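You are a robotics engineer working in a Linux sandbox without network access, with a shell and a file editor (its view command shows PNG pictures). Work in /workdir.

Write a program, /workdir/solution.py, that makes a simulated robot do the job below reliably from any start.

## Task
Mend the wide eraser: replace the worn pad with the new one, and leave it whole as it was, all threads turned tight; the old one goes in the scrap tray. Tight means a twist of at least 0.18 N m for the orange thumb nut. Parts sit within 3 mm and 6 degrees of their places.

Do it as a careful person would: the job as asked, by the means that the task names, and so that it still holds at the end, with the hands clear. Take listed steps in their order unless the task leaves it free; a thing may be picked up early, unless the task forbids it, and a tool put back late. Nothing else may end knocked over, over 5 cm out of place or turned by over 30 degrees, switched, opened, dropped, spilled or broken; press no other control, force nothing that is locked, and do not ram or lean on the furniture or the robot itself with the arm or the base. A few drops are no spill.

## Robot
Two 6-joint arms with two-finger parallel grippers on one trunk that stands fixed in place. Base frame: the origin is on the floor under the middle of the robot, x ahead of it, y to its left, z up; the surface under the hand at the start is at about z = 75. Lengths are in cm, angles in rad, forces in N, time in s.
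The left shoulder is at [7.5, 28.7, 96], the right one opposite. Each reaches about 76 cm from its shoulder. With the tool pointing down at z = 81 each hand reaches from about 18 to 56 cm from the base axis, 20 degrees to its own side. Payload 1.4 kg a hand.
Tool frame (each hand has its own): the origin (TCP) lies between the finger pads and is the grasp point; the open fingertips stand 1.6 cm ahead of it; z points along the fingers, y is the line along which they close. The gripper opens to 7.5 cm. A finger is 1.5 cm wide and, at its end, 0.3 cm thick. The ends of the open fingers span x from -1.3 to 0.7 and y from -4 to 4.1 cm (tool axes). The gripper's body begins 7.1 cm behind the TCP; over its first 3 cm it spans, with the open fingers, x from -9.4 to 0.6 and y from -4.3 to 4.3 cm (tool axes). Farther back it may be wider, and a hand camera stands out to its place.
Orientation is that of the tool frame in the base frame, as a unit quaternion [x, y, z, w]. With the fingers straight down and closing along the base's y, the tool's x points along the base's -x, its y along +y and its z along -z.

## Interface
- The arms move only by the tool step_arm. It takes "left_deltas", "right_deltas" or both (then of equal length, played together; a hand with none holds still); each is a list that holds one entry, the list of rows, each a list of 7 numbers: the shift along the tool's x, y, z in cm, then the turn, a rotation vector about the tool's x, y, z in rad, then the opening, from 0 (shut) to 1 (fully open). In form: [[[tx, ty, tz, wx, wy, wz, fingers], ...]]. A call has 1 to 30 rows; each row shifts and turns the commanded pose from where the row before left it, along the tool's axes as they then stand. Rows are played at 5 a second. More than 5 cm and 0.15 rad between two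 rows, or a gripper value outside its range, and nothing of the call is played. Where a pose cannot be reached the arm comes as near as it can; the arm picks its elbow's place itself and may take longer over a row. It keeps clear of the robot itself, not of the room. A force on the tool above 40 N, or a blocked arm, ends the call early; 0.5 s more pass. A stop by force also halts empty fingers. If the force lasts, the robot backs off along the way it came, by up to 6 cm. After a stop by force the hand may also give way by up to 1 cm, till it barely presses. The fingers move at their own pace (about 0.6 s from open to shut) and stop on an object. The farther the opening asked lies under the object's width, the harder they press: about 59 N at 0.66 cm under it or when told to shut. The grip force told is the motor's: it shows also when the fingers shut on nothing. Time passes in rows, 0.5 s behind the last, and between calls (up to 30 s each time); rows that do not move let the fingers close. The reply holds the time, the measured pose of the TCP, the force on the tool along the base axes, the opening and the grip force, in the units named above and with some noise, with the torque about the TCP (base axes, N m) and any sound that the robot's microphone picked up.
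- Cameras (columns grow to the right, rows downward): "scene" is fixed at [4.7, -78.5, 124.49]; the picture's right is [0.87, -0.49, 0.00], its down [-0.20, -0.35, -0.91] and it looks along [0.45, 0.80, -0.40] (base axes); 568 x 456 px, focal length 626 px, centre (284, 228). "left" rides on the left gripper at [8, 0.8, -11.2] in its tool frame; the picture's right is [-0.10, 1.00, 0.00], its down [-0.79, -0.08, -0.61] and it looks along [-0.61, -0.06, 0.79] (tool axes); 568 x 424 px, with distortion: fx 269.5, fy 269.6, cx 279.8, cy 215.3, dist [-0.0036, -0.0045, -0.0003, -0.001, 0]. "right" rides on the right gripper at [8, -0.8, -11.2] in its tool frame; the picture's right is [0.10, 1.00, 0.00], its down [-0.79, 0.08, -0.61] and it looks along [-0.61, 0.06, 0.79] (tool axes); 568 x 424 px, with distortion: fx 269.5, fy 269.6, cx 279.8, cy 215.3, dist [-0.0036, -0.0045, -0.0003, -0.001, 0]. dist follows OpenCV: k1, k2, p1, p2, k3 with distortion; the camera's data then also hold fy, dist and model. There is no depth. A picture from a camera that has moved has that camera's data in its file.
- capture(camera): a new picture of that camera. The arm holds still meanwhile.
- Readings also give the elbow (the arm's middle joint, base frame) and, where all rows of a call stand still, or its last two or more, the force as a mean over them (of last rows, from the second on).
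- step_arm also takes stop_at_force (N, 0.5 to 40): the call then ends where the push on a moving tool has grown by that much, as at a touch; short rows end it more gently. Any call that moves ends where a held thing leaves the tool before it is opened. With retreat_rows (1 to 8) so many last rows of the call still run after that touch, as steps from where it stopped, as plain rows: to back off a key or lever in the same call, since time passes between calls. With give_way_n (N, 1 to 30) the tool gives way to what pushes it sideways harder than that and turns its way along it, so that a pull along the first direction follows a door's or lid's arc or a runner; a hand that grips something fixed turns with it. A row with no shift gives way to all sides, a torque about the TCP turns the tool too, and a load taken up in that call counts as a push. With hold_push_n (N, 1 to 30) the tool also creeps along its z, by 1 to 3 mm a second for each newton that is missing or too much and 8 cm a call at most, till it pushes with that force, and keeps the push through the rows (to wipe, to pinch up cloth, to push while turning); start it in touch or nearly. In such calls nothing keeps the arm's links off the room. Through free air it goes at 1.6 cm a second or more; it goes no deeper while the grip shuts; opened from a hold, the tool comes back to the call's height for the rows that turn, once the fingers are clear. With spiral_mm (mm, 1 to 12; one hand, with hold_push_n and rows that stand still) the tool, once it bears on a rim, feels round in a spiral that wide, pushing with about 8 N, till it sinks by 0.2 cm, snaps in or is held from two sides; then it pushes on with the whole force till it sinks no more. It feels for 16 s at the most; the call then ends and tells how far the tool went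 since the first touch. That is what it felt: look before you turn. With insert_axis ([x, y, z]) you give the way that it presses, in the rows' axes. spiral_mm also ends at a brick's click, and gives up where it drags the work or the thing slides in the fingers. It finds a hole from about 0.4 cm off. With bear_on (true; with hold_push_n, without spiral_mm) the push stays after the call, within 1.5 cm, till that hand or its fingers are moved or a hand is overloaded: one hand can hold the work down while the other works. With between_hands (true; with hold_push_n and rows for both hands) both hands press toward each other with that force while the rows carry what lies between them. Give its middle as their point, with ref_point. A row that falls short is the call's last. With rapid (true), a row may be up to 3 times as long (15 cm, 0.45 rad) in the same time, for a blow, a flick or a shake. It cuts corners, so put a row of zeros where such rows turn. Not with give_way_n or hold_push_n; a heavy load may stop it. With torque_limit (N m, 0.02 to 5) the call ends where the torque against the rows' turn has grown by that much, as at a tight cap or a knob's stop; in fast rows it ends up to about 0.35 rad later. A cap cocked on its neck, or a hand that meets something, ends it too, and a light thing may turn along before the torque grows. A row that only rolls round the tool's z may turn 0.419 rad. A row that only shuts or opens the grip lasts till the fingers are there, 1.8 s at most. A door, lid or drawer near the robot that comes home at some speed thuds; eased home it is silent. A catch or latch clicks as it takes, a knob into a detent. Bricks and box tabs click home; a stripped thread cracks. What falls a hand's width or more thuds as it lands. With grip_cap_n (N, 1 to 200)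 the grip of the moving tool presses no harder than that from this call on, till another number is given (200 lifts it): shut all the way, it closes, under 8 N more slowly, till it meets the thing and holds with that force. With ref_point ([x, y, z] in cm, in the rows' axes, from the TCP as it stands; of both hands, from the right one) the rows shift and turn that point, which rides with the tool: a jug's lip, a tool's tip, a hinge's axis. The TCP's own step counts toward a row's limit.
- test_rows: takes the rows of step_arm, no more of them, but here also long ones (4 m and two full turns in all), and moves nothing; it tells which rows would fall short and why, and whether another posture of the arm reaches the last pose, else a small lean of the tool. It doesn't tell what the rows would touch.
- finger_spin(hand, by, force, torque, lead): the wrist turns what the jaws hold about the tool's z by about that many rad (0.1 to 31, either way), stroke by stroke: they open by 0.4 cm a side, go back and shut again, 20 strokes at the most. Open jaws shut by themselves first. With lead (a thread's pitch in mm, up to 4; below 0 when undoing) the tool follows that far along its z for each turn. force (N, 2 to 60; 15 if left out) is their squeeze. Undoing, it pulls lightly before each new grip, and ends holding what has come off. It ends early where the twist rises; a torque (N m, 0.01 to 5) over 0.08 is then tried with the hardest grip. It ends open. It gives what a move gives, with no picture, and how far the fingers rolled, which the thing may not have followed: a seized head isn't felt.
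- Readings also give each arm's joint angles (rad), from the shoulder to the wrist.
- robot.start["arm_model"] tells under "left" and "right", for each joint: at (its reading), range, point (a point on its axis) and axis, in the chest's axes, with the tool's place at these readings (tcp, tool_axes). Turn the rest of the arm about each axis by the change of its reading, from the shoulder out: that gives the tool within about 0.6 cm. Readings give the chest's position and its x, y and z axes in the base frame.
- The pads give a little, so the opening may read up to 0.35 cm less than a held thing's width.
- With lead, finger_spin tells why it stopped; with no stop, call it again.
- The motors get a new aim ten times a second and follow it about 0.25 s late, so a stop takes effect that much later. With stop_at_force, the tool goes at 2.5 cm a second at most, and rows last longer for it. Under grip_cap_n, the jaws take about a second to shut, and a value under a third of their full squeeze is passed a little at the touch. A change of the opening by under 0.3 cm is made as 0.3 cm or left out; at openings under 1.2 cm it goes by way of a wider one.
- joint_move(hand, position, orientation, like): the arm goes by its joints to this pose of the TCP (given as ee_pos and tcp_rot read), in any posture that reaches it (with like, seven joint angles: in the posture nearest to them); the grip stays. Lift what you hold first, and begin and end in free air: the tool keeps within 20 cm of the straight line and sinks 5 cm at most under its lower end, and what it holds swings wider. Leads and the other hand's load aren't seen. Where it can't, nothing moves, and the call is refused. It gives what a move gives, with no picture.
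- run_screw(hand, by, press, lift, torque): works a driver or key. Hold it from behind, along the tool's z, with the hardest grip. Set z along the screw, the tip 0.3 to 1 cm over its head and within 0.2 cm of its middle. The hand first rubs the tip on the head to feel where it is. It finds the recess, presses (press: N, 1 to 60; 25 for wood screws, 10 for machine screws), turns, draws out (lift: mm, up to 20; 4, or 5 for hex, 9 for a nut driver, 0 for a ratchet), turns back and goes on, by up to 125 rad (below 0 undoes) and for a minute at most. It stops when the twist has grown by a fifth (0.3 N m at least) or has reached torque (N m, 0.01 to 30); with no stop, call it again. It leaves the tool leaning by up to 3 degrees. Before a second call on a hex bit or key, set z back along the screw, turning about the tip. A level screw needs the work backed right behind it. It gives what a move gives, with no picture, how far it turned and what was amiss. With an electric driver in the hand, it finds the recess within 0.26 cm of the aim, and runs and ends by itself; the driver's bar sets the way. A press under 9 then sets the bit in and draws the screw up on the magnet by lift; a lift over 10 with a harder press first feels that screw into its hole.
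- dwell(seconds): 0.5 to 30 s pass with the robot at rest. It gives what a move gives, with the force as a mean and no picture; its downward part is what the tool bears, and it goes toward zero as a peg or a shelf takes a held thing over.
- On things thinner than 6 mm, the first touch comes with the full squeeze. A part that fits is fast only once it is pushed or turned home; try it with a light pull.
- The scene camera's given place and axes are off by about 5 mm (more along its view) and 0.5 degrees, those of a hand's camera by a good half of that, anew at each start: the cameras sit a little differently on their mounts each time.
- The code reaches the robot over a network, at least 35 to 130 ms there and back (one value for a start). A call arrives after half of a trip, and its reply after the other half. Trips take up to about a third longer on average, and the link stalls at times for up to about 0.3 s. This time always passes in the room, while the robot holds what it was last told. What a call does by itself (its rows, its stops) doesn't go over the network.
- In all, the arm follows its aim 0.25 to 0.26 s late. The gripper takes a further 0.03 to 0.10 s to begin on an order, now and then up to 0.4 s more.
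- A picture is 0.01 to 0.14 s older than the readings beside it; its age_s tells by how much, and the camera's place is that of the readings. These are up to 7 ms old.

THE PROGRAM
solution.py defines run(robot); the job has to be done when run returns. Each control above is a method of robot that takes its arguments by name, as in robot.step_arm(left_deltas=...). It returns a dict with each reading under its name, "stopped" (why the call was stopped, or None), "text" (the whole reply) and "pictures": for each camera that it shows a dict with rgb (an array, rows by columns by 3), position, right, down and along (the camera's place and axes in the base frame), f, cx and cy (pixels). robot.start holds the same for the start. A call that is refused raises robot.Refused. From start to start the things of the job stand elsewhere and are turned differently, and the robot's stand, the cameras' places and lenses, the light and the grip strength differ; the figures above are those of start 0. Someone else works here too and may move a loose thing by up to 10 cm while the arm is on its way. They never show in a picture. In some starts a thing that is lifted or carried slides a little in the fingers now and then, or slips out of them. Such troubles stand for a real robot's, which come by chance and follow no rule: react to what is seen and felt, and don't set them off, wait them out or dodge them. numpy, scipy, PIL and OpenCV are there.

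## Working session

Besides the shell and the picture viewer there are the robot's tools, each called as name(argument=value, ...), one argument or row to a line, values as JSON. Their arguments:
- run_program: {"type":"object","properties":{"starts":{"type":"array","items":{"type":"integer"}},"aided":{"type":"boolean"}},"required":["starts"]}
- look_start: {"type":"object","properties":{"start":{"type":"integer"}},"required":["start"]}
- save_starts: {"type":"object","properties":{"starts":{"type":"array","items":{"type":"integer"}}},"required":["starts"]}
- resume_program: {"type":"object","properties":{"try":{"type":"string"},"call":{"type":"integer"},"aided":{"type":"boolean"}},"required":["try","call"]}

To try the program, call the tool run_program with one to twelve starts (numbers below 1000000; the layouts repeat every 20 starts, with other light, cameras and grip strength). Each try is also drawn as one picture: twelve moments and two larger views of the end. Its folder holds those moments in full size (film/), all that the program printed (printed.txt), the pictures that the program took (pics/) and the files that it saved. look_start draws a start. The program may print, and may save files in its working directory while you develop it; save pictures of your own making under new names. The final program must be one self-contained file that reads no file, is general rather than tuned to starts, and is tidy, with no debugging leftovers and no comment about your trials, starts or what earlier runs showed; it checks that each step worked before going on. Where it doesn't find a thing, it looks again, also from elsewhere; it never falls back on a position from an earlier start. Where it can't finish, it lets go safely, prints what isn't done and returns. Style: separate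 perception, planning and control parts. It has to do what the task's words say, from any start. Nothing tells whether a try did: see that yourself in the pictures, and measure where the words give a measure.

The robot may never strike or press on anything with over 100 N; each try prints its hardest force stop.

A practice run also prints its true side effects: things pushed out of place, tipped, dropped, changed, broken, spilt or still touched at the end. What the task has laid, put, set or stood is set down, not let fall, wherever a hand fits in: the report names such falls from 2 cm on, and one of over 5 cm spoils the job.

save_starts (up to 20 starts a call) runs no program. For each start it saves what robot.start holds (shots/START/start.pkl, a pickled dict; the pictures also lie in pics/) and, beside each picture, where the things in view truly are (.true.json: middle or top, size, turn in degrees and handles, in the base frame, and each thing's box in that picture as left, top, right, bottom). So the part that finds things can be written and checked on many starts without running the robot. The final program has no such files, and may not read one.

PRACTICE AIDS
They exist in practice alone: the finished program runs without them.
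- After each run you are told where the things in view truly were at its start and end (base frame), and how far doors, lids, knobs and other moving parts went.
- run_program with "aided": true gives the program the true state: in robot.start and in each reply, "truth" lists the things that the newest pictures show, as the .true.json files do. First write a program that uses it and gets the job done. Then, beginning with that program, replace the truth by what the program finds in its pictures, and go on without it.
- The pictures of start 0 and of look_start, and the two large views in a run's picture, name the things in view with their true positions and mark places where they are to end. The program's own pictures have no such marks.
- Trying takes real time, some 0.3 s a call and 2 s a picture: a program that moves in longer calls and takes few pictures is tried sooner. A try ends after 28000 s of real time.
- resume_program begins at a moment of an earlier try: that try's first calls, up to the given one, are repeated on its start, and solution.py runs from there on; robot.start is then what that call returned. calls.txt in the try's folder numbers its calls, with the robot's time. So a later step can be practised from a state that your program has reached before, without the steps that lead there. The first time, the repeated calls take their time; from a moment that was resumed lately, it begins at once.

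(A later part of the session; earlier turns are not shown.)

run_program(
  starts=[100,101,102,103,104,105,106,107,108,109],
)

```text
start 100: the program ran to its end; ended at 1057 s after 656 calls; force stops 0; side effects: none; picture: runs/025_start100/film.png
truly, at the start (base frame, cm): wide eraser body middle [48.4, -2.6, 78.8], turned -91.0 degrees; outer felt pad middle [48.5, 2.1, 79.6], turned -91.0 degrees; new pad middle [39.1, 27.4, 77.4], turned 36.0 degrees; outer felt pad middle [48.3, -7.3, 79.6], turned -91.0 degrees; pad frame middle [48.4, -2.6, 78.9], turned -91.0 degrees; thick brass washer middle [48.5, 7.4, 79.7], turned -91.0 degrees; thick brass washer middle [48.3, -12.6, 79.7], turned -91.0 degrees; orange thumb nut middle [48.5, 7.4, 80.8], turned -91.0 degrees; orange thumb nut middle [48.3, -12.6, 80.8], turned -91.0 degrees; worn pad middle [48.4, -2.6, 79.6], turned -91.0 degrees; scrap tray top [44.2, -29.8, 76.3], turned -85.0 degrees; mending board middle [39.0, -3.2, 75.4], turned -85.0 degrees; scrap tray middle [44.2, -29.8, 77.4], turned -85.0 degrees; eraser leaflet middle [66.3, 18.4, 88.3], turned -85.0 degrees
truly, at the end (base frame, cm): wide eraser body middle [48.2, -2.7, 78.8], turned -87.0 degrees; outer felt pad middle [47.9, 1.9, 79.6], turned -86.0 degrees; new pad middle [48.2, -2.8, 79.6], turned -86.0 degrees; outer felt pad middle [48.5, -7.5, 79.6], turned -86.0 degrees; pad frame middle [48.2, -2.7, 78.9], turned -86.0 degrees; thick brass washer middle [47.5, 7.2, 79.7], turned -72.0 degrees; thick brass washer middle [48.7, -12.7, 79.7], turned -71.0 degrees; orange thumb nut middle [47.6, 7.2, 80.8], turned -14.0 degrees; orange thumb nut middle [48.8, -12.7, 80.8], turned -14.0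 degrees; worn pad middle [44.8, -29.8, 77.8], turned -175.0 degrees; scrap tray middle [44.2, -29.8, 77.4], turned -85.0 degrees; small whiteboard middle [54.8, 55.7, 75.4], turned -82.0 degrees
The eraser is mended.

start 101: the program ran to its end; ended at 911 s after 570 calls; force stops 0; side effects: none; picture: runs/025_start101/film.png
truly, at the start (base frame, cm): wide eraser body middle [28.6, -10.1, 78.8], turned -102.0 degrees; outer felt pad middle [29.6, -5.5, 79.6], turned -102.0 degrees; new pad middle [37.0, 8.2, 77.4], turned 112.0 degrees; outer felt pad middle [27.7, -14.7, 79.6], turned -102.0 degrees; pad frame middle [28.6, -10.1, 78.9], turned -102.0 degrees; thick brass washer middle [30.7, -0.3, 79.7], turned -102.0 degrees; thick brass washer middle [26.6, -19.9, 79.7], turned -102.0 degrees; orange thumb nut middle [30.7, -0.3, 80.8], turned -102.0 degrees; orange thumb nut middle [26.6, -19.9, 80.8], turned -102.0 degrees; worn pad middle [28.6, -10.1, 79.6], turned -102.0 degrees; scrap tray top [26.5, -37.0, 76.3], turned -132.0 degrees; scrap tray middle [26.5, -37.0, 77.4], turned -132.0 degrees; mending board middle [28.4, -17.1, 75.4], turned -125.0 degrees; eraser leaflet middle [63.8, -26.6, 88.3], turned -141.0 degrees; folded paper middle [50.0, -55.2, 75.1], its own corners [[47.0, -48.5, 75.0], [42.8, -54.3, 75.2], [52.7, -61.8, 75.2], [57.1, -55.6, 75.0]], 39% lying open
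truly, at the end (base frame, cm): wide eraser body middle [29.6, -10.5, 78.8], turned -107.0 degrees; outer felt pad middle [30.9, -6.0, 79.6], turned -106.0 degrees; new pad middle [29.5, -10.5, 79.6], turned 73.0 degrees; outer felt pad middle [28.2, -15.0, 79.6], turned -107.0 degrees; pad frame middle [29.6, -10.5, 78.9], turned -106.0 degrees; thick brass washer middle [32.4, -0.9, 79.7], turned -95.0 degrees; thick brass washer middle [26.6, -20.1, 79.7], turned -91.0 degrees; orange thumb nut middle [32.4, -0.9, 80.8], turned -41.0 degrees; orange thumb nut middle [26.7, -20.1, 80.8], turned -7.0 degrees; worn pad middle [26.7, -37.0, 77.8], turned 168.0 degrees; scrap tray top [26.5, -37.0, 76.3], turned -132.0 degrees; scrap tray middle [26.5, -37.0, 77.4], turned -132.0 degrees; mending board middle [28.4, -17.1, 75.4], turned -125.0 degrees; folded paper middle [50.0, -55.2, 75.1], its own corners [[47.0, -48.5, 75.0], [42.8, -54.3, 75.2], [52.7, -61.8, 75.2], [57.1, -55.6, 75.0]], 39% lying open
The eraser is mended.

start 102: the program ran to its end; ended at 1126 s after 734 calls; force stops 0; side effects: none; picture: runs/025_start102/film.png
truly, at the start (base frame, cm): wide eraser body middle [51.2, 15.6, 78.8], turned -99.0 degrees; outer felt pad middle [51.9, 20.2, 79.6], turned -99.0 degrees; new pad middle [36.5, 15.2, 77.4], turned -64.0 degrees; outer felt pad middle [50.4, 10.9, 79.6], turned -99.0 degrees; pad frame middle [51.2, 15.6, 78.9], turned -99.0 degrees; thick brass washer middle [52.8, 25.4, 79.7], turned -99.0 degrees; thick brass washer middle [49.6, 5.7, 79.7], turned -99.0 degrees; orange thumb nut middle [52.8, 25.4, 80.8], turned -99.0 degrees; orange thumb nut middle [49.6, 5.7, 80.8], turned -99.0 degrees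; worn pad middle [51.2, 15.6, 79.6], turned -99.0 degrees; scrap tray top [46.7, -10.7, 76.3], turned 59.0 degrees; scrap tray middle [46.7, -10.7, 77.4], turned 59.0 degrees; mending board middle [44.3, 7.1, 75.4], turned -87.0 degrees
truly, at the end (base frame, cm): wide eraser body middle [50.5, 15.6, 78.8], turned -99.0 degrees; outer felt pad middle [51.2, 20.3, 79.6], turned -99.0 degrees; new pad middle [50.4, 15.6, 79.6], turned -99.0 degrees; outer felt pad middle [49.7, 11.0, 79.6], turned -99.0 degrees; pad frame middle [50.5, 15.6, 78.9], turned -99.0 degrees; thick brass washer middle [52.0, 25.5, 79.7], turned -99.0 degrees; orange thumb nut middle [52.1, 25.5, 80.8], turned -2.0 degrees; orange thumb nut middle [48.8, 5.8, 80.8], turned -34.0 degrees; worn pad middle [46.8, -11.0, 77.8], turned -62.0 degrees; scrap tray top [46.7, -10.7, 76.3], turned 59.0 degrees; scrap tray middle [46.7, -10.7, 77.4], turned 59.0 degrees
The eraser is mended.

start 103: the program ran to its end; ended at 547 s after 295 calls; force stops 0; side effects: none; picture: runs/025_start103/film.png
truly, at the start (base frame, cm): wide eraser body middle [40.1, 4.0, 78.8], turned -111.0 degrees; outer felt pad middle [41.7, 8.4, 79.6], turned -111.0 degrees; new pad middle [44.2, 28.7, 77.4], turned 165.0 degrees; outer felt pad middle [38.4, -0.4, 79.6], turned -111.0 degrees; pad frame middle [40.1, 4.0, 78.9], turned -111.0 degrees; thick brass washer middle [43.6, 13.3, 79.7], turned -111.0 degrees; thick brass washer middle [36.5, -5.3, 79.7], turned -111.0 degrees; orange thumb nut middle [43.6, 13.3, 80.8], turned -111.0 degrees; orange thumb nut middle [36.5, -5.3, 80.8], turned -111.0 degrees; worn pad middle [40.1, 4.0, 79.6], turned -111.0 degrees;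 scrap tray top [35.9, -17.6, 76.3], turned 160.0 degrees; scrap tray middle [35.9, -17.6, 77.4], turned 160.0 degrees; mending board middle [39.6, 1.1, 75.4], turned -103.0 degrees
truly, at the end (base frame, cm): wide eraser body middle [40.2, 3.9, 78.8], turned -108.0 degrees; outer felt pad middle [41.6, 8.4, 79.6], turned -108.0 degrees; new pad middle [40.2, 3.9, 79.6], turned 72.0 degrees; outer felt pad middle [38.7, -0.6, 79.6], turned -108.0 degrees; pad frame middle [34.9, 9.4, 76.3], turned -108.0 degrees; thick brass washer middle [39.7, 23.3, 76.3], turned -168.0 degrees; thick brass washer middle [27.3, -7.7, 76.3], turned -78.0 degrees; orange thumb nut middle [45.7, 19.1, 76.6], turned -9.0 degrees; orange thumb nut middle [45.1, -7.7, 76.6], turned -19.0 degrees; worn pad middle [36.3, -17.3, 77.8], turned -140.0 degrees; scrap tray top [35.9, -17.6, 76.3], turned 160.0 degrees; scrap tray middle [35.9, -17.6, 77.4], turned 160.0 degrees
While trying to put on the frame: a thing lies elsewhere than was planned for.
While trying to put on the frame: no hand can bring the frame to its place.
While trying to put on the frame: no hand can bring the frame to its place.
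While trying to put on the frame: no hand can bring the frame to its place.
While trying to put on the frame: no hand can bring the frame to its place.
While trying to put on the frame: no hand can bring the frame to its place.
While trying to put on the frame: no hand can bring the frame to its place.
Not done: put on the frame; put on the first washer; put on the second washer; put on the second nut; tighten the second nut; put on the first nut; tighten the first nut; check the mended eraser

start 104: the program ran to its end; ended at 963 s after 596 calls; force stops 0; side effects: none; picture: runs/025_start104/film.png
truly, at the start (base frame, cm): wide eraser body middle [40.4, 9.3, 78.8], turned -102.0 degrees; outer felt pad middle [41.4, 13.9, 79.6], turned -102.0 degrees; new pad middle [30.8, 14.9, 77.4], turned -17.0 degrees; outer felt pad middle [39.4, 4.7, 79.6], turned -102.0 degrees; pad frame middle [40.4, 9.3, 78.9], turned -102.0 degrees; thick brass washer middle [42.5, 19.1, 79.7], turned -102.0 degrees; thick brass washer middle [38.2, -0.5, 79.7], turned -102.0 degrees; orange thumb nut middle [42.5, 19.1, 80.8], turned -102.0 degrees; orange thumb nut middle [38.2, -0.5, 80.8], turned -102.0 degrees; worn pad middle [40.4, 9.3, 79.6], turned -102.0 degrees; scrap tray top [34.7, -22.8, 76.3], turned -98.0 degrees; mending board middle [35.3, 4.4, 75.4], turned -98.0 degrees; scrap tray middle [34.7, -22.8, 77.4], turned -98.0 degrees; eraser leaflet middle [69.5, 10.7, 88.3], turned -101.0 degrees
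truly, at the end (base frame, cm): wide eraser body middle [40.6, 8.9, 78.8], turned -100.0 degrees; outer felt pad middle [41.4, 13.5, 79.6], turned -100.0 degrees; new pad middle [40.6, 8.9, 79.6], turned -100.0 degrees; outer felt pad middle [39.8, 4.3, 79.6], turned -100.0 degrees; pad frame middle [40.6, 8.9, 78.9], turned -100.0 degrees; thick brass washer middle [42.4, 18.7, 79.7], turned -100.0 degrees; thick brass washer middle [38.8, -0.9, 79.7], turned -115.0 degrees; orange thumb nut middle [42.4, 18.7, 80.8], turned 43.0 degrees; orange thumb nut middle [38.8, -1.0, 80.8], turned -46.0 degrees; worn pad middle [35.3, -22.8, 77.8], turned -158.0 degrees; scrap tray top [34.7, -22.8, 76.3], turned -98.0 degrees; scrap tray middle [34.7, -22.8, 77.4], turned -98.0 degrees; mending board middle [35.3, 4.4, 75.4], turned -98.0 degrees
The eraser is mended.

start 105: the program ran to its end; ended at 992 s after 600 calls; force stops 0; side effects: none; picture: runs/025_start105/film.png
truly, at the start (base frame, cm): wide eraser body middle [43.3, -7.0, 78.8], turned -93.0 degrees; outer felt pad middle [43.6, -2.3, 79.6], turned -93.0 degrees; new pad middle [30.3, -7.3, 77.4], turned -80.0 degrees; outer felt pad middle [43.1, -11.7, 79.6], turned -93.0 degrees; pad frame middle [43.3, -7.0, 78.9], turned -93.0 degrees; thick brass washer middle [43.8, 3.0, 79.7], turned -93.0 degrees; thick brass washer middle [42.8, -17.0, 79.7], turned -93.0 degrees; orange thumb nut middle [43.8, 3.0, 80.8], turned -93.0 degrees; orange thumb nut middle [42.8, -17.0, 80.8], turned -93.0 degrees; worn pad middle [43.3, -7.0, 79.6], turned -93.0 degrees; scrap tray top [33.6, -35.0, 76.3], turned -102.0 degrees; scrap tray middle [33.6, -35.0, 77.4], turned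 -102.0 degrees; mending board middle [36.3, -8.0, 75.4], turned -102.0 degrees
truly, at the end (base frame, cm): wide eraser body middle [42.7, -7.7, 78.8], turned -92.0 degrees; outer felt pad middle [42.8, -3.0, 79.6], turned -92.0 degrees; new pad middle [42.7, -7.7, 79.6], turned -92.0 degrees; outer felt pad middle [42.6, -12.4, 79.6], turned -92.0 degrees; pad frame middle [42.7, -7.7, 78.9], turned -92.0 degrees; thick brass washer middle [43.1, 2.3, 79.7], turned -108.0 degrees; thick brass washer middle [42.4, -17.7, 79.7], turned -122.0 degrees; orange thumb nut middle [43.0, 2.3, 80.8], turned -22.0 degrees; orange thumb nut middle [42.4, -17.7, 80.8], turned 14.0 degrees; worn pad middle [33.8, -35.1, 77.8], turned 168.0 degrees; scrap tray top [33.6, -35.0, 76.3], turned -102.0 degrees; scrap tray middle [33.6, -35.0, 77.4], turned -102.0 degrees; mending board middle [36.2, -8.0, 75.4], turned -102.0 degrees
While trying to seat the new pad: a thing lies elsewhere than was planned for.
The eraser is mended.

start 106: the program ran to its end; ended at 949 s after 586 calls; force stops 0; side effects: none; picture: runs/025_start106/film.png
truly, at the start (base frame, cm): wide eraser body middle [41.4, 7.7, 78.8], turned -124.0 degrees; outer felt pad middle [44.1, 11.6, 79.6], turned -124.0 degrees; new pad middle [34.5, 34.3, 77.4], turned 144.0 degrees; outer felt pad middle [38.8, 3.9, 79.6], turned -124.0 degrees; pad frame middle [41.4, 7.7, 78.9], turned -124.0 degrees; thick brass washer middle [47.1, 16.0, 79.7], turned -124.0 degrees; thick brass washer middle [35.8, -0.5, 79.7], turned -124.0 degrees; orange thumb nut middle [47.1, 16.0, 80.8], turned -124.0 degrees; orange thumb nut middle [35.8, -0.5, 80.8], turned -124.0 degrees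; worn pad middle [41.4, 7.7, 79.6], turned -124.0 degrees; scrap tray top [46.0, -14.0, 76.3], turned -83.0 degrees; mending board middle [39.8, 12.5, 75.4], turned -83.0 degrees; scrap tray middle [46.0, -14.0, 77.4], turned -83.0 degrees; eraser leaflet middle [74.0, 27.9, 88.3], turned -82.0 degrees
truly, at the end (base frame, cm): wide eraser body middle [41.3, 8.1, 78.8], turned -123.0 degrees; outer felt pad middle [43.9, 12.1, 79.6], turned -123.0 degrees; new pad middle [41.3, 8.2, 79.6], turned 58.0 degrees; outer felt pad middle [38.8, 4.2, 79.6], turned -123.0 degrees; pad frame middle [41.3, 8.2, 78.9], turned -122.0 degrees; thick brass washer middle [46.7, 16.6, 79.7], turned -123.0 degrees; thick brass washer middle [36.0, -0.3, 79.7], turned -123.0 degrees; orange thumb nut middle [46.7, 16.6, 80.8], turned -43.0 degrees; orange thumb nut middle [35.9, -0.3, 80.8], turned -69.0 degrees; worn pad middle [47.6, -13.7, 77.8], turned -143.0 degrees; scrap tray top [46.0, -14.0, 76.3], turned -83.0 degrees; mending board middle [39.8, 12.5, 75.4], turned -83.0 degrees; scrap tray middle [46.0, -14.0, 77.4], turned -83.0 degrees
The eraser is mended.

start 107: the program ran to its end; ended at 960 s after 610 calls; force stops 0; side effects: none; picture: runs/025_start107/film.png
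truly, at the start (base frame, cm): wide eraser body middle [26.0, 14.4, 78.8], turned -109.0 degrees; outer felt pad middle [27.5, 18.8, 79.6], turned -109.0 degrees; new pad middle [21.4, 37.1, 77.4], turned 1.0 degrees; outer felt pad middle [24.5, 10.0, 79.6], turned -109.0 degrees; pad frame middle [26.0, 14.4, 78.9], turned -109.0 degrees; thick brass washer middle [29.2, 23.9, 79.7], turned -109.0 degrees; orange thumb nut middle [29.2, 23.9, 80.8], turned -109.0 degrees; orange thumb nut middle [22.8, 4.9, 80.8], turned -109.0 degrees; worn pad middle [26.0, 14.4, 79.6], turned -109.0 degrees; scrap tray top [40.6, -9.5, 76.3], turned -77.0 degrees; scrap tray middle [40.6, -9.5, 77.4], turned -77.0 degrees; mending board middle [31.4, 16.1, 75.4], turned -77.0 degrees; eraser leaflet middle [60.2, 31.1, 88.3], turned -87.0 degrees
truly, at the end (base frame, cm): wide eraser body middle [25.5, 14.0, 78.8], turned -110.0 degrees; outer felt pad middle [27.0, 18.4, 79.6], turned -109.0 degrees; new pad middle [25.5, 14.0, 79.6], turned 71.0 degrees; outer felt pad middle [23.9, 9.6, 79.6], turned -109.0 degrees; pad frame middle [25.4, 13.9, 78.9], turned -109.0 degrees; thick brass washer middle [28.7, 23.5, 79.7], turned -109.0 degrees; thick brass washer middle [22.1, 4.6, 79.7], turned -125.0 degrees; orange thumb nut middle [28.8, 23.4, 80.8], turned -3.0 degrees; orange thumb nut middle [22.1, 4.6, 80.8], turned -52.0 degrees; worn pad middle [42.2, -9.3, 77.8], turned -137.0 degrees; scrap tray top [40.6, -9.5, 76.3], turned -77.0 degrees; mending board middle [31.4, 16.1, 75.4], turned -77.0 degrees; eraser leaflet middle [60.2, 31.1, 88.3], turned -87.0 degrees; scrap tray middle [40.6, -9.5, 77.4], turned -77.0 degrees
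The eraser is mended.

start 108: the program ran to its end; ended at 1160 s after 739 calls; force stops 0; side effects: none; picture: runs/025_start108/film.png
truly, at the start (base frame, cm): wide eraser body middle [48.6, -7.8, 78.8], turned -77.0 degrees; outer felt pad middle [47.5, -3.2, 79.6], turned -77.0 degrees; new pad middle [36.4, 21.0, 77.4], turned -156.0 degrees; outer felt pad middle [49.7, -12.4, 79.6], turned -77.0 degrees; pad frame middle [48.6, -7.8, 78.9], turned -77.0 degrees; thick brass washer middle [46.3, 2.0, 79.7], turned -77.0 degrees; thick brass washer middle [50.9, -17.5, 79.7], turned -77.0 degrees; orange thumb nut middle [46.3, 2.0, 80.8], turned -77.0 degrees; orange thumb nut middle [50.9, -17.5, 80.8], turned -77.0 degrees; worn pad middle [48.6, -7.8, 79.6], turned -77.0 degrees; scrap tray top [44.0, -34.0, 76.3], turned -90.0 degrees; scrap tray middle [44.0, -34.0, 77.4], turned -90.0 degrees; mending board middle [41.0, -6.9, 75.4], turned -90.0 degrees
truly, at the end (base frame, cm): wide eraser body middle [47.8, -6.8, 78.8], turned -81.0 degrees; outer felt pad middle [47.1, -2.2, 79.6], turned -80.0 degrees; new pad middle [47.8, -6.8, 79.6], turned 99.0 degrees; outer felt pad middle [48.6, -11.4, 79.6], turned -81.0 degrees; pad frame middle [47.8, -6.9, 78.9], turned -81.0 degrees; thick brass washer middle [46.1, 3.0, 79.7], turned -20.0 degrees; thick brass washer middle [49.5, -16.6, 79.7], turned -80.0 degrees; orange thumb nut middle [46.2, 3.0, 80.8], turned -25.0 degrees; orange thumb nut middle [49.4, -16.7, 80.8], turned -23.0 degrees; worn pad middle [44.3, -33.8, 77.8], turned 180.0 degrees; scrap tray top [43.9, -33.9, 76.3], turned -90.0 degrees; scrap tray middle [43.9, -33.9, 77.4], turned -90.0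 degrees; mending board middle [41.0, -6.9, 75.4], turned -90.0 degrees
While trying to seat the new pad: a thing lies elsewhere than was planned for.
The eraser is mended.

start 109: the program ran to its end; ended at 1224 s after 798 calls; force stops 0; side effects: none; picture: runs/025_start109/film.png
truly, at the start (base frame, cm): wide eraser body middle [47.2, -6.1, 78.8], turned -128.0 degrees; outer felt pad middle [50.1, -2.4, 79.6], turned -128.0 degrees; new pad middle [61.8, 19.7, 77.4], turned -87.0 degrees; outer felt pad middle [44.3, -9.8, 79.6], turned -128.0 degrees; pad frame middle [47.2, -6.1, 78.9], turned -128.0 degrees; thick brass washer middle [53.4, 1.8, 79.7], turned -128.0 degrees; thick brass washer middle [41.1, -14.0, 79.7], turned -128.0 degrees; orange thumb nut middle [53.4, 1.8, 80.8], turned -128.0 degrees; orange thumb nut middle [41.1, -14.0, 80.8], turned -128.0 degrees; worn pad middle [47.2, -6.1, 79.6], turned -128.0 degrees; scrap tray top [45.7, -34.3, 76.3], turned -98.0 degrees; scrap tray middle [45.7, -34.3, 77.4], turned -98.0 degrees; mending board middle [46.7, -7.2, 75.4], turned -98.0 degrees
truly, at the end (base frame, cm): wide eraser body middle [47.0, -6.2, 78.8], turned -129.0 degrees; outer felt pad middle [49.9, -2.5, 79.6], turned -128.0 degrees; new pad middle [47.0, -6.2, 79.6], turned -129.0 degrees; outer felt pad middle [44.1, -9.9, 79.6], turned -128.0 degrees; pad frame middle [47.1, -6.2, 78.9], turned -128.0 degrees; thick brass washer middle [53.3, 1.6, 79.7], turned -128.0 degrees; thick brass washer middle [40.8, -14.1, 79.7], turned 157.0 degrees; orange thumb nut middle [53.3, 1.6, 80.8], turned -43.0 degrees; orange thumb nut middle [40.8, -14.1, 80.8], turned -70.0 degrees;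 worn pad middle [46.2, -34.5, 77.8], turned 171.0 degrees; scrap tray top [45.7, -34.3, 76.3], turned -98.0 degrees; scrap tray middle [45.7, -34.3, 77.4], turned -98.0 degrees
While trying to put on the first washer: a thing lies elsewhere than was planned for.
The eraser is mended.
```

```bash
cd /workdir; md5sum solution.py runs/025_start100/solution.py; wc -l solution.py src/*.py; cat runs/025_start103/printed.txt; ls runs/025_start103
```

```text
db52e0684c16a75b50c2d957f2452a24  solution.py
db52e0684c16a75b50c2d957f2452a24  runs/025_start100/solution.py
  2265 solution.py
   113 src/a_geometry.py
   158 src/b_solids.py
   108 src/b_tparts.py
   243 src/c_fit.py
   162 src/d_search.py
   137 src/e_kinematics.py
   364 src/f_world.py
   302 src/g_plan.py
   139 src/h_control.py
   220 src/i_skills.py
   162 src/j_nuts.py
   157 src/k_job.py
  4530 total
While trying to put on the frame: a thing lies elsewhere than was planned for.
While trying to put on the frame: no hand can bring the frame to its place.
While trying to put on the frame: no hand can bring the frame to its place.
While trying to put on the frame: no hand can bring the frame to its place.
While trying to put on the frame: no hand can bring the frame to its place.
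While trying to put on the frame: no hand can bring the frame to its place.
While trying to put on the frame: no hand can bring the frame to its place.
Not done: put on the frame; put on the first washer; put on the second washer; put on the second nut; tighten the second nut; put on the first nut; tighten the first nut; check the mended eraser
calls.txt
film
film.png
pics
printed.txt
solution.py
```

View /workdir/runs/025_start103/film.png

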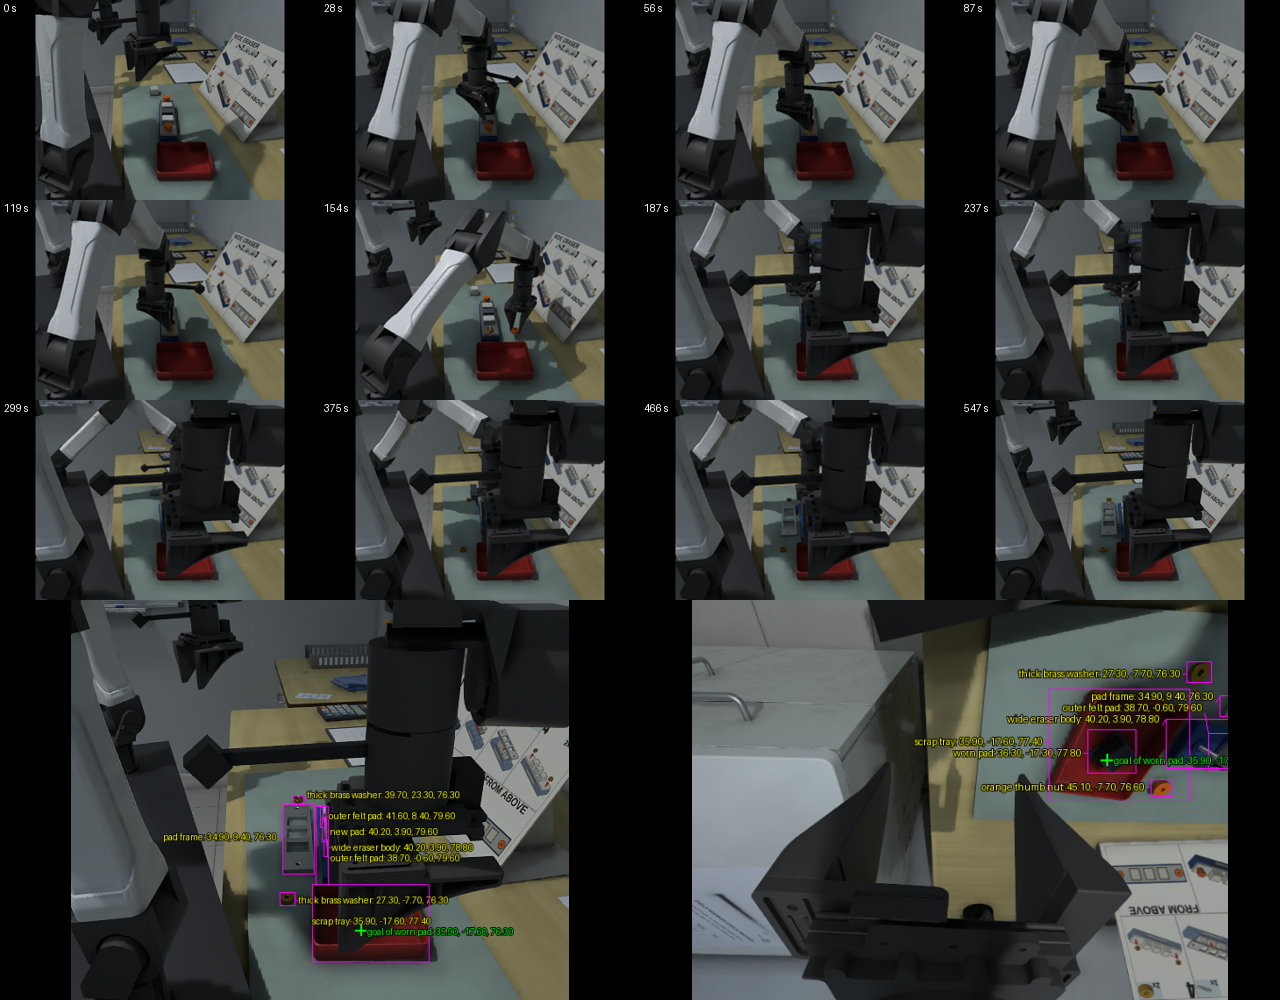

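```bash
cd /workdir; cp -r src src_025; cp solution.py solution_025.py; cat src/g_plan.py
```

```text
# ======================================================================================
# Planning: room for the hands
# ======================================================================================

DOWN = np.diag([-1.0, 1.0, -1.0])
TILTS = (0.0, 0.17, 0.33, 0.48, 0.62, -0.17, -0.33)
JOINT_STIFFNESS = np.array([80.0, 80.0, 80.0, 10.0, 10.0, 10.0])
PRESS = 20.0
FINGERTIPS = np.array([(0.64, 0.0, 1.57), (-0.45, 0.0, 1.57)])
HAND_BALLS = np.array([(-0.5, 2.2, -0.7, 2.7), (8.4, 0.0, -13.0, 2.6), (-8.1, 3.3, -6.8, 3.0),
                       (-0.3, 3.6, -5.7, 2.7), (-3.3, 2.3, -5.2, 3.8)])
PLINTH_CORNER, FOOT_RADIUS, FOOT_TOP = (14.9, 42.4, 85.8), 4.9, 101.4


def facing(heading, tilt=0.0):
    """The tool's axes with the fingers down and the camera behind them, then tilted to point along heading."""
    return rot(Z * heading) @ rot(-Y * tilt) @ DOWN


def heading_of(tool):
    return np.arctan2(-tool[0, 1], tool[1, 1])


def bearing_of(side, point):
    way = point - arm_base(side)
    return np.arctan2(way[1], way[0])


def grip_on(kind, heading, tilt):
    """The tool's pose in the frame of a thing that it grips."""
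    axes = facing(heading, tilt)
    pinch = axes @ [0.1 + 0.5 * tilt, 0.0, 1.2]
    return pose((-pinch[0], -pinch[1], kind.tip_height - (FINGERTIPS @ axes[2]).min()), axes)


def opening_for(kind):
    return min(kind.across + 2.1, FULL_OPENING)


@functools.lru_cache(maxsize=None)
def hand_points(opening):
    """Points on the underside of the fingers, the gripper's body and the camera, in the tool's frame."""
    points = []
    for back in (*np.arange(0, 5.7, 0.4), 7.0):
        wing, thick = -0.5 - 0.9 * back, 0.3 + 0.3 * back
        rim = [(wing, y) for y in np.linspace(0, thick, 2 + int(thick / 0.6))] + [(x, y) for x in (wing / 2, 0.7) for y in (0, thick)]
        points += [(x, side * (opening / 2 + y), 1.57 - back) for x, y in rim for side in (1, -1)]
    points += itertools.product(np.linspace(-9.4, 0.8, 7), np.linspace(-4.5, 4.5, 6), [-6.9])
    points += itertools.product((5.5, 8.0, 10.5), (-2.8, 0.0, 2.8), (-9.6, -13.0))
    return np.array(points)


def underside(kind):
    """Points on the lower edges of a thing."""
    length, width = np.array(kind.size[:2]) / 2
    if kind.round:
        return length * Cylinder.fan(10)
    corners = np.array([(length, width, 0), (-length, width, 0), (-length, -width, 0), (length, -width, 0)])
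    return np.vstack([corners, *(along_line(a, b, 0.9)[0] for a, b in zip(corners, np.roll(corners, 1, axis=0)))])


def body_clearance(tools):
    """How far the hand, taken as a few balls, stays from the robot's plinth and the feet of its arms."""
    balls = np.vstack([HAND_BALLS, HAND_BALLS * [1, -1, 1, 1]])
    x, y, z = np.moveaxis(apply(tools, balls[:, :3]), -1, 0)
    plinth = np.stack([x - PLINTH_CORNER[0], np.abs(y) - PLINTH_CORNER[1], z - PLINTH_CORNER[2]])
    foot = np.stack([np.hypot(x - arm_base("left")[0], np.abs(y) - arm_base("left")[1]) - FOOT_RADIUS, z - FOOT_TOP])
    gaps = [norm(np.maximum(past, 0), axis=0) + np.minimum(past.max(axis=0), 0) for past in (plinth, foot)]
    return (np.minimum(*gaps) - balls[:, 3]).min(axis=-1)


def is_blinded(tools):
    """Whether the plinth hides from a hand's camera what lies at its fingertips."""
    tip, camera = np.moveaxis(apply(tools, [(1.5, 0.0, 1.8), (8.0, 0.0, -11.2)]), -2, 0)
    share = np.clip((PLINTH_TOP - tip[..., 2]) / (camera[..., 2] - tip[..., 2]), 0, 1)
    return tip[..., 0] + share * (camera[..., 0] - tip[..., 0]) < PLINTH_EDGE + 0.7


def joint_slack(joints):
    return np.minimum(joints - JOINT_RANGE[:, 0], JOINT_RANGE[:, 1] - joints).min(axis=-1)


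def pressing(side, joints, force):
    """The joint angles to ask for, so that the soft arm at joints bears straight down with a force."""
    drops = [(tool_at(side, joints + step) @ PINCH - tool_at(side, joints) @ PINCH)[2, 3] for step in 1e-5 * np.eye(6)]
    return joints - force * np.array(drops) / 1e-3 / JOINT_STIFFNESS


# ======================================================================================
# Planning: which hand does what, and along which way
# ======================================================================================


@dataclass
class Move:
    """A hand, its grip on a thing, and the pose to which it brings the thing."""
    side: str
    grip: np.ndarray
    goal: np.ndarray


@dataclass
class Sweep:
    """The headings between which a hand can turn a nut."""
    side: str
    tilt: float
    low: float
    high: float


@dataclass
class Goals:
    """Poses that a thing may be brought to, with what speaks against each."""
    poses: np.ndarray
    costs: np.ndarray


class Planner:
    def __init__(self, world):
        self.world = world
        self.reserved, self.mishaps = [], []

    def terrain(self, spare, *without, extra=()):
        return Terrain([*self.world.bodies(without, hands=False), *extra], self.world.board, spare)

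    def strain(self, side, tools, margin=0.04):
        """What speaks against each tool pose, earlier mishaps there too; infinite where the arm cannot take it."""
        joints, spare = self.world.estimate.true_joints(side, tools)
        slack = np.min([joint_slack(joints), spare / 6, body_clearance(tools) / 12], axis=0)
        cost = 0.03 / np.maximum(slack, 0.01) + 0.1 * np.abs(joints[..., 5]) + (np.maximum(spare - 24, 0) / 12) ** 2
        for mishap in (tool for hand, tool in self.mishaps if hand == side):
            apart, turned = norm(tools[..., :2, 3] - mishap[:2, 3], axis=-1), norm(tools[..., :3, :3] - mishap[:3, :3], axis=(-2, -1))
            cost = cost + 0.6 * np.exp(-(apart / 3) ** 2 - (turned / 0.6) ** 2)
        return np.where(slack > margin, cost, np.inf)

    def joints(self, side, tool):
        """The joint readings for a true tool pose; where the wrist lacks range the tool leans outward."""
        for _ in range(15):
            joints, spare = self.world.estimate.true_joints(side, tool)
            lack = max(joints[3] - JOINT_RANGE[3, 1] + 0.025, (0.2 - spare) / 10)
            if lack < 0.002:
                break
            axis = rot(Z * bearing_of(side, place_of(tool))) @ -Y
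            tool = pose(place_of(tool), rot(axis * min(0.4 * lack, 0.08)) @ tool[:3, :3])
        return np.clip(joints, JOINT_RANGE[:, 0] + 0.02, JOINT_RANGE[:, 1] - 0.02)

    def glide(self, side, start, end, step, swing=0.12):
        """Poses from start to end, straight in space and turning the way that the wrist can."""
        change = joints_for(side, end)[0] - joints_for(side, start)[0]
        turned = SIDES[side] * (change[5] - change[0])
        turned += wrap(heading_of(end) - heading_of(start) - turned)
        lean = rotvec((rot(Z * turned) @ start[:3, :3]).T @ end[:3, :3])
        way = place_of(end) - place_of(start)
        count = int(np.ceil(max(norm(way) / step, (abs(turned) + norm(lean)) / swing, 1e-6)))
        return np.array([pose(place_of(start) + s * way, rot(Z * s * turned) @ start[:3, :3] @ rot(s * lean))
                         for s in np.linspace(0, 1, count + 1)])

    def route(self, side, end, opening):
        """Poses that take the hand over all that stands on its way; what it carries is kept low."""
        start, load = self.world.tool(side), self.world.held_by(side)
        points = hand_points(round(opening, 1))
        if load:
            points = np.vstack([points, apply(load.placed, underside(load.kind))])
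        line = self.glide(side, start, end, 1.3 if load else 3.5, 0.1 if load else 0.25)
        for _ in range(3):
            line[1:-1, 0, 3] += np.maximum(1.0 - body_clearance(line[1:-1]), 0)
        needed = (1.3 if load else 1.5) - self.terrain(1.3 if load else 2.5).headroom(line, points)
        if not load:
            needed = np.maximum(needed, BOARD_Z + 7.0 - apply(line, points)[..., 2].min(axis=1))
        heights = np.pad(line[:, 2, 3] + needed, 1, "edge")
        heights = np.max([heights[:-2], heights[1:-1], heights[2:], line[:, 2, 3] * (not load)], axis=0)
        heights = np.minimum(np.maximum.accumulate(np.maximum(heights, [start[2, 3]] + [0] * (len(line) - 1))),
                             np.maximum.accumulate(np.maximum(heights[::-1], [end[2, 3]] + [0] * (len(line) - 1)))[::-1])
        line[:, 2, 3] = heights
        corners = [start, *line, end]
        return [tool for a, b in zip(corners, corners[1:]) if norm(a - b) > 0.01
                for tool in self.glide(side, a, b, 1.6 if load else 3.8, 0.3)[1:]]

    def rest_pose(self, side):
        return pose((23.0, 39.0 * SIDES[side], 100.0), facing(0.3 * SIDES[side]))

    def viewpoints(self, point, distance, sides):
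        """Hands and poses from which a point shows clear of the fingers, the easiest first."""
        terrain, options = self.terrain(3.0), []
        for side, swing, tilt in itertools.product(sides, np.arange(-1.6, 1.7, 0.4), (0.0, 0.2, 0.4, -0.2)):
            axes = facing(bearing_of(side, point) + swing, tilt)
            tool = pose(point - axes @ apply(self.world.mounts[side], distance * unit(np.array([0, -0.3, 1])))[0], axes)
            tool[2, 3] = max(tool[2, 3], BOARD_Z + 10.0)
            cost = self.strain(side, tool) + abs(tilt)
            if np.isfinite(cost) and terrain.headroom(tool, hand_points(FULL_OPENING)) > 2.0:
                options.append((cost, side, tool))
        return [option[1:] for option in sorted(options, key=lambda option: option[0])]

    def sweeps(self, nut):
        """Ways to turn a nut, those with the longest strokes first."""
        stud, terrain, options = place_of(self.world.eraser @ nut.seat), self.terrain(0.3, nut), []
        for side, tilt in itertools.product(SIDES, TILTS):
            headings = bearing_of(side, stud) + np.arange(-2.3, 2.35, 0.1)
            tools = np.array([pose(stud) @ grip_on(NUT, heading, tilt) for heading in headings])
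            costs = self.strain(side, tools) + self.strain(side, raised(tools, 2.0))
            joints = self.world.estimate.true_joints(side, tools)[0]
            pressed = np.array([pressing(side, angles, PRESS) for angles in joints])
            usable = np.isfinite(costs) & (terrain.headroom(tools, hand_points(4.4)) > 0) & (joint_slack(pressed) > 0.03)
            run = longest_run(usable & (body_clearance(np.array([tool_at(side, angles) for angles in pressed])) > 0.5))[1:-1]
            if len(run) > 6:
                low, high = headings[run[[0, -1]]]
                options.append((4 / (high - low) + 2 * abs(tilt) + 0.5 * np.median(costs[run]), Sweep(side, tilt, low, high)))
        return [sweep for _, sweep in sorted(options, key=lambda option: option[0])]

    def effort(self, side, kind, tools, terrains, lenient=False):
        """What speaks against taking up or letting go of a thing with the tool at each of tools."""
        margin, graze = (0.0, 0.45) if lenient else (0.04, 0.03)
        costs = self.strain(side, tools, margin) + 0.5 * self.strain(side, raised(tools, 4.5), margin) + 2.0 * is_blinded(tools)
        for terrain, opening, cost in ((terrains[0], kind.across, np.inf), (terrains[0], opening_for(kind), np.inf),
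                                       (terrains[1], opening_for(kind), 0.5)):
            usable = np.flatnonzero(np.isfinite(costs))
            costs[usable[terrain.headroom(tools[usable], hand_points(opening)) < -graze]] += cost
        return costs

    def terrains(self, thing):
        """What a hand at a thing must keep clear of, and what it had better."""
        return self.terrain(0.35, thing), self.terrain(1.1, thing)

    @staticmethod
    def grips(kind, tilt):
        step = np.pi / 2 if kind.crosswise else kind.symmetry
        return np.array([shift(along) @ grip_on(kind, heading, tilt) for heading in np.arange(0, 2 * np.pi - 0.01, step)
                         for along in ((0.0, -2.5, 2.5, -5.0, 5.0) if kind is FRAME else (0.0,))])

    def moves(self, thing, goals):
        """Ways to bring a thing to one of goals, the easiest first."""
        start, terrains, options = self.world.pose_of(thing), self.terrains(thing), []
        if thing.holder in SIDES:
            takes = [(0.0, thing.holder, inv(thing.placed))]
        else:
            takes = []
            for side, tilt in itertools.product(SIDES, TILTS):
                grips = self.grips(thing.kind, tilt)
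                costs = self.effort(side, thing.kind, start @ grips, terrains, thing.perched) + 2 * abs(tilt) + (tilt < 0) * 0.3
                costs += [0.4 * (thing.kind.width_in(grip) != thing.kind.across) + 0.8 * round(abs((grip @ PINCH)[0, 3])) for grip in grips]
                takes += [(costs[k], side, grips[k]) for k in np.argsort(costs)[:3] if np.isfinite(costs[k])]
        for cost, side, grip in takes:
            costs = cost + goals.costs + self.effort(side, thing.kind, goals.poses @ grip, terrains, thing.holder in SIDES)
            costs += 0.05 * np.arccos(np.clip(goals.poses[:, :3, 0] @ start[:3, 0], -1, 1))
            options += [(costs[k], Move(side, grip, goals.poses[k])) for k in np.argsort(costs)[:3] if np.isfinite(costs[k])]
        return [move for _, move in sorted(options, key=lambda option: option[0])]

    def seat_goals(self, thing):
        yaws = [0.0] if thing.kind is FRAME else np.arange(0, 2 * np.pi - 0.01, thing.kind.symmetry)
        poses = np.array([self.world.eraser @ thing.seat @ turn(Z * yaw) for yaw in yaws])
        return Goals(poses, np.zeros(len(poses)))

    def tray_goals(self):
        spots = list(itertools.product((-2.0, 0.0, 2.0), (-1.5, 0.0, 1.5), [TRAY_FLOOR], np.arange(12) * np.pi / 6))
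        return Goals(np.array([self.world.tray.placed @ flat(*spot) for spot in spots]), 0.25 * norm(np.array(spots)[:, :2], axis=1))

    def free_places(self, thing):
        """Where on the board there is room for a thing; the nearer to where it is, the better."""
        start, kind, long = self.world.pose_of(thing), thing.kind, thing.kind is FRAME
        steps = np.linspace(-32, 32, 33)
        yaws = np.arange(-6, 7) * np.pi / 12 if long else np.arange(-6, 6) * np.pi / 6
        turned = np.array([flat(*start[:2, 3], BOARD_Z, yaw_of(start) + yaw) for yaw in yaws])
        shifts = np.array([shift(x, y) for x, y in itertools.product(steps, steps)])
        poses = (shifts[:, None] @ turned).reshape(-1, 4, 4)
        costs = 0.06 * norm(shifts[:, :2, 3], axis=1)[:, None] + 0.8 * long * np.abs(yaws)
        terrain = self.terrain(1.4, thing) if long else self.terrain(2.4, thing, extra=self.reserved)
        rims = apply(poses, underside(kind))
        free = (terrain.headroom(poses, underside(kind)) > -0.1) & (rims[..., 0].min(axis=1) > PLINTH_EDGE + 2)
        free &= self.world.over_edge(rims).max(axis=1) < (-1.0 if long else -3.0)
        for pad in (other for other in self.world.things if other is not thing and other.holder == "board"):
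            if pad.kind in (NEW_PAD, WORN_PAD):
                free &= norm(rims[..., :2] - pad.placed[:2, 3], axis=-1).min(axis=1) > 5.0
        return Goals(poses[free], costs.ravel()[free] + 0.06 * np.maximum(PLINTH_EDGE + 10 - poses[free, 0, 3], 0))

    def parking_goals(self, thing):
        places = self.free_places(thing)
        best = np.argsort(places.costs)[:1500]
        return Goals(places.poses[best], places.costs[best])

    def relay_goals(self, thing, goals):
        """Places on the board from which some hand can bring a thing on to goals."""
        places, terrains = self.free_places(thing), self.terrains(thing)
        onward = np.full(len(places.poses), np.inf)
        for side, tilt in itertools.product(SIDES, TILTS[:4]):
            for grip in self.grips(thing.kind, tilt)[::6 if thing.kind.round else 1]:
                last = (goals.costs + self.effort(side, thing.kind, goals.poses @ grip, terrains)).min(initial=np.inf) + 2 * tilt
                if np.isfinite(last):
                    onward = np.minimum(onward, last + self.effort(side, thing.kind, places.poses @ grip, terrains))
        return Goals(places.poses, 0.3 * places.costs + onward)

    def reserve_for(self, thing):
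        """Keep a parking place free for a thing that has yet to come off."""
        moves = self.moves(thing, self.parking_goals(thing)) if thing.holder == "eraser" else []
        self.reserved = [(thing.kind.solids(), move.goal) for move in moves[:1]]


def longest_run(flags):
    """The indices of the longest unbroken series of true flags."""
    runs = [list(group) for flag, group in itertools.groupby(range(len(flags)), lambda k: bool(flags[k])) if flag]
    return np.array(max(runs, key=len, default=[]), int)
```

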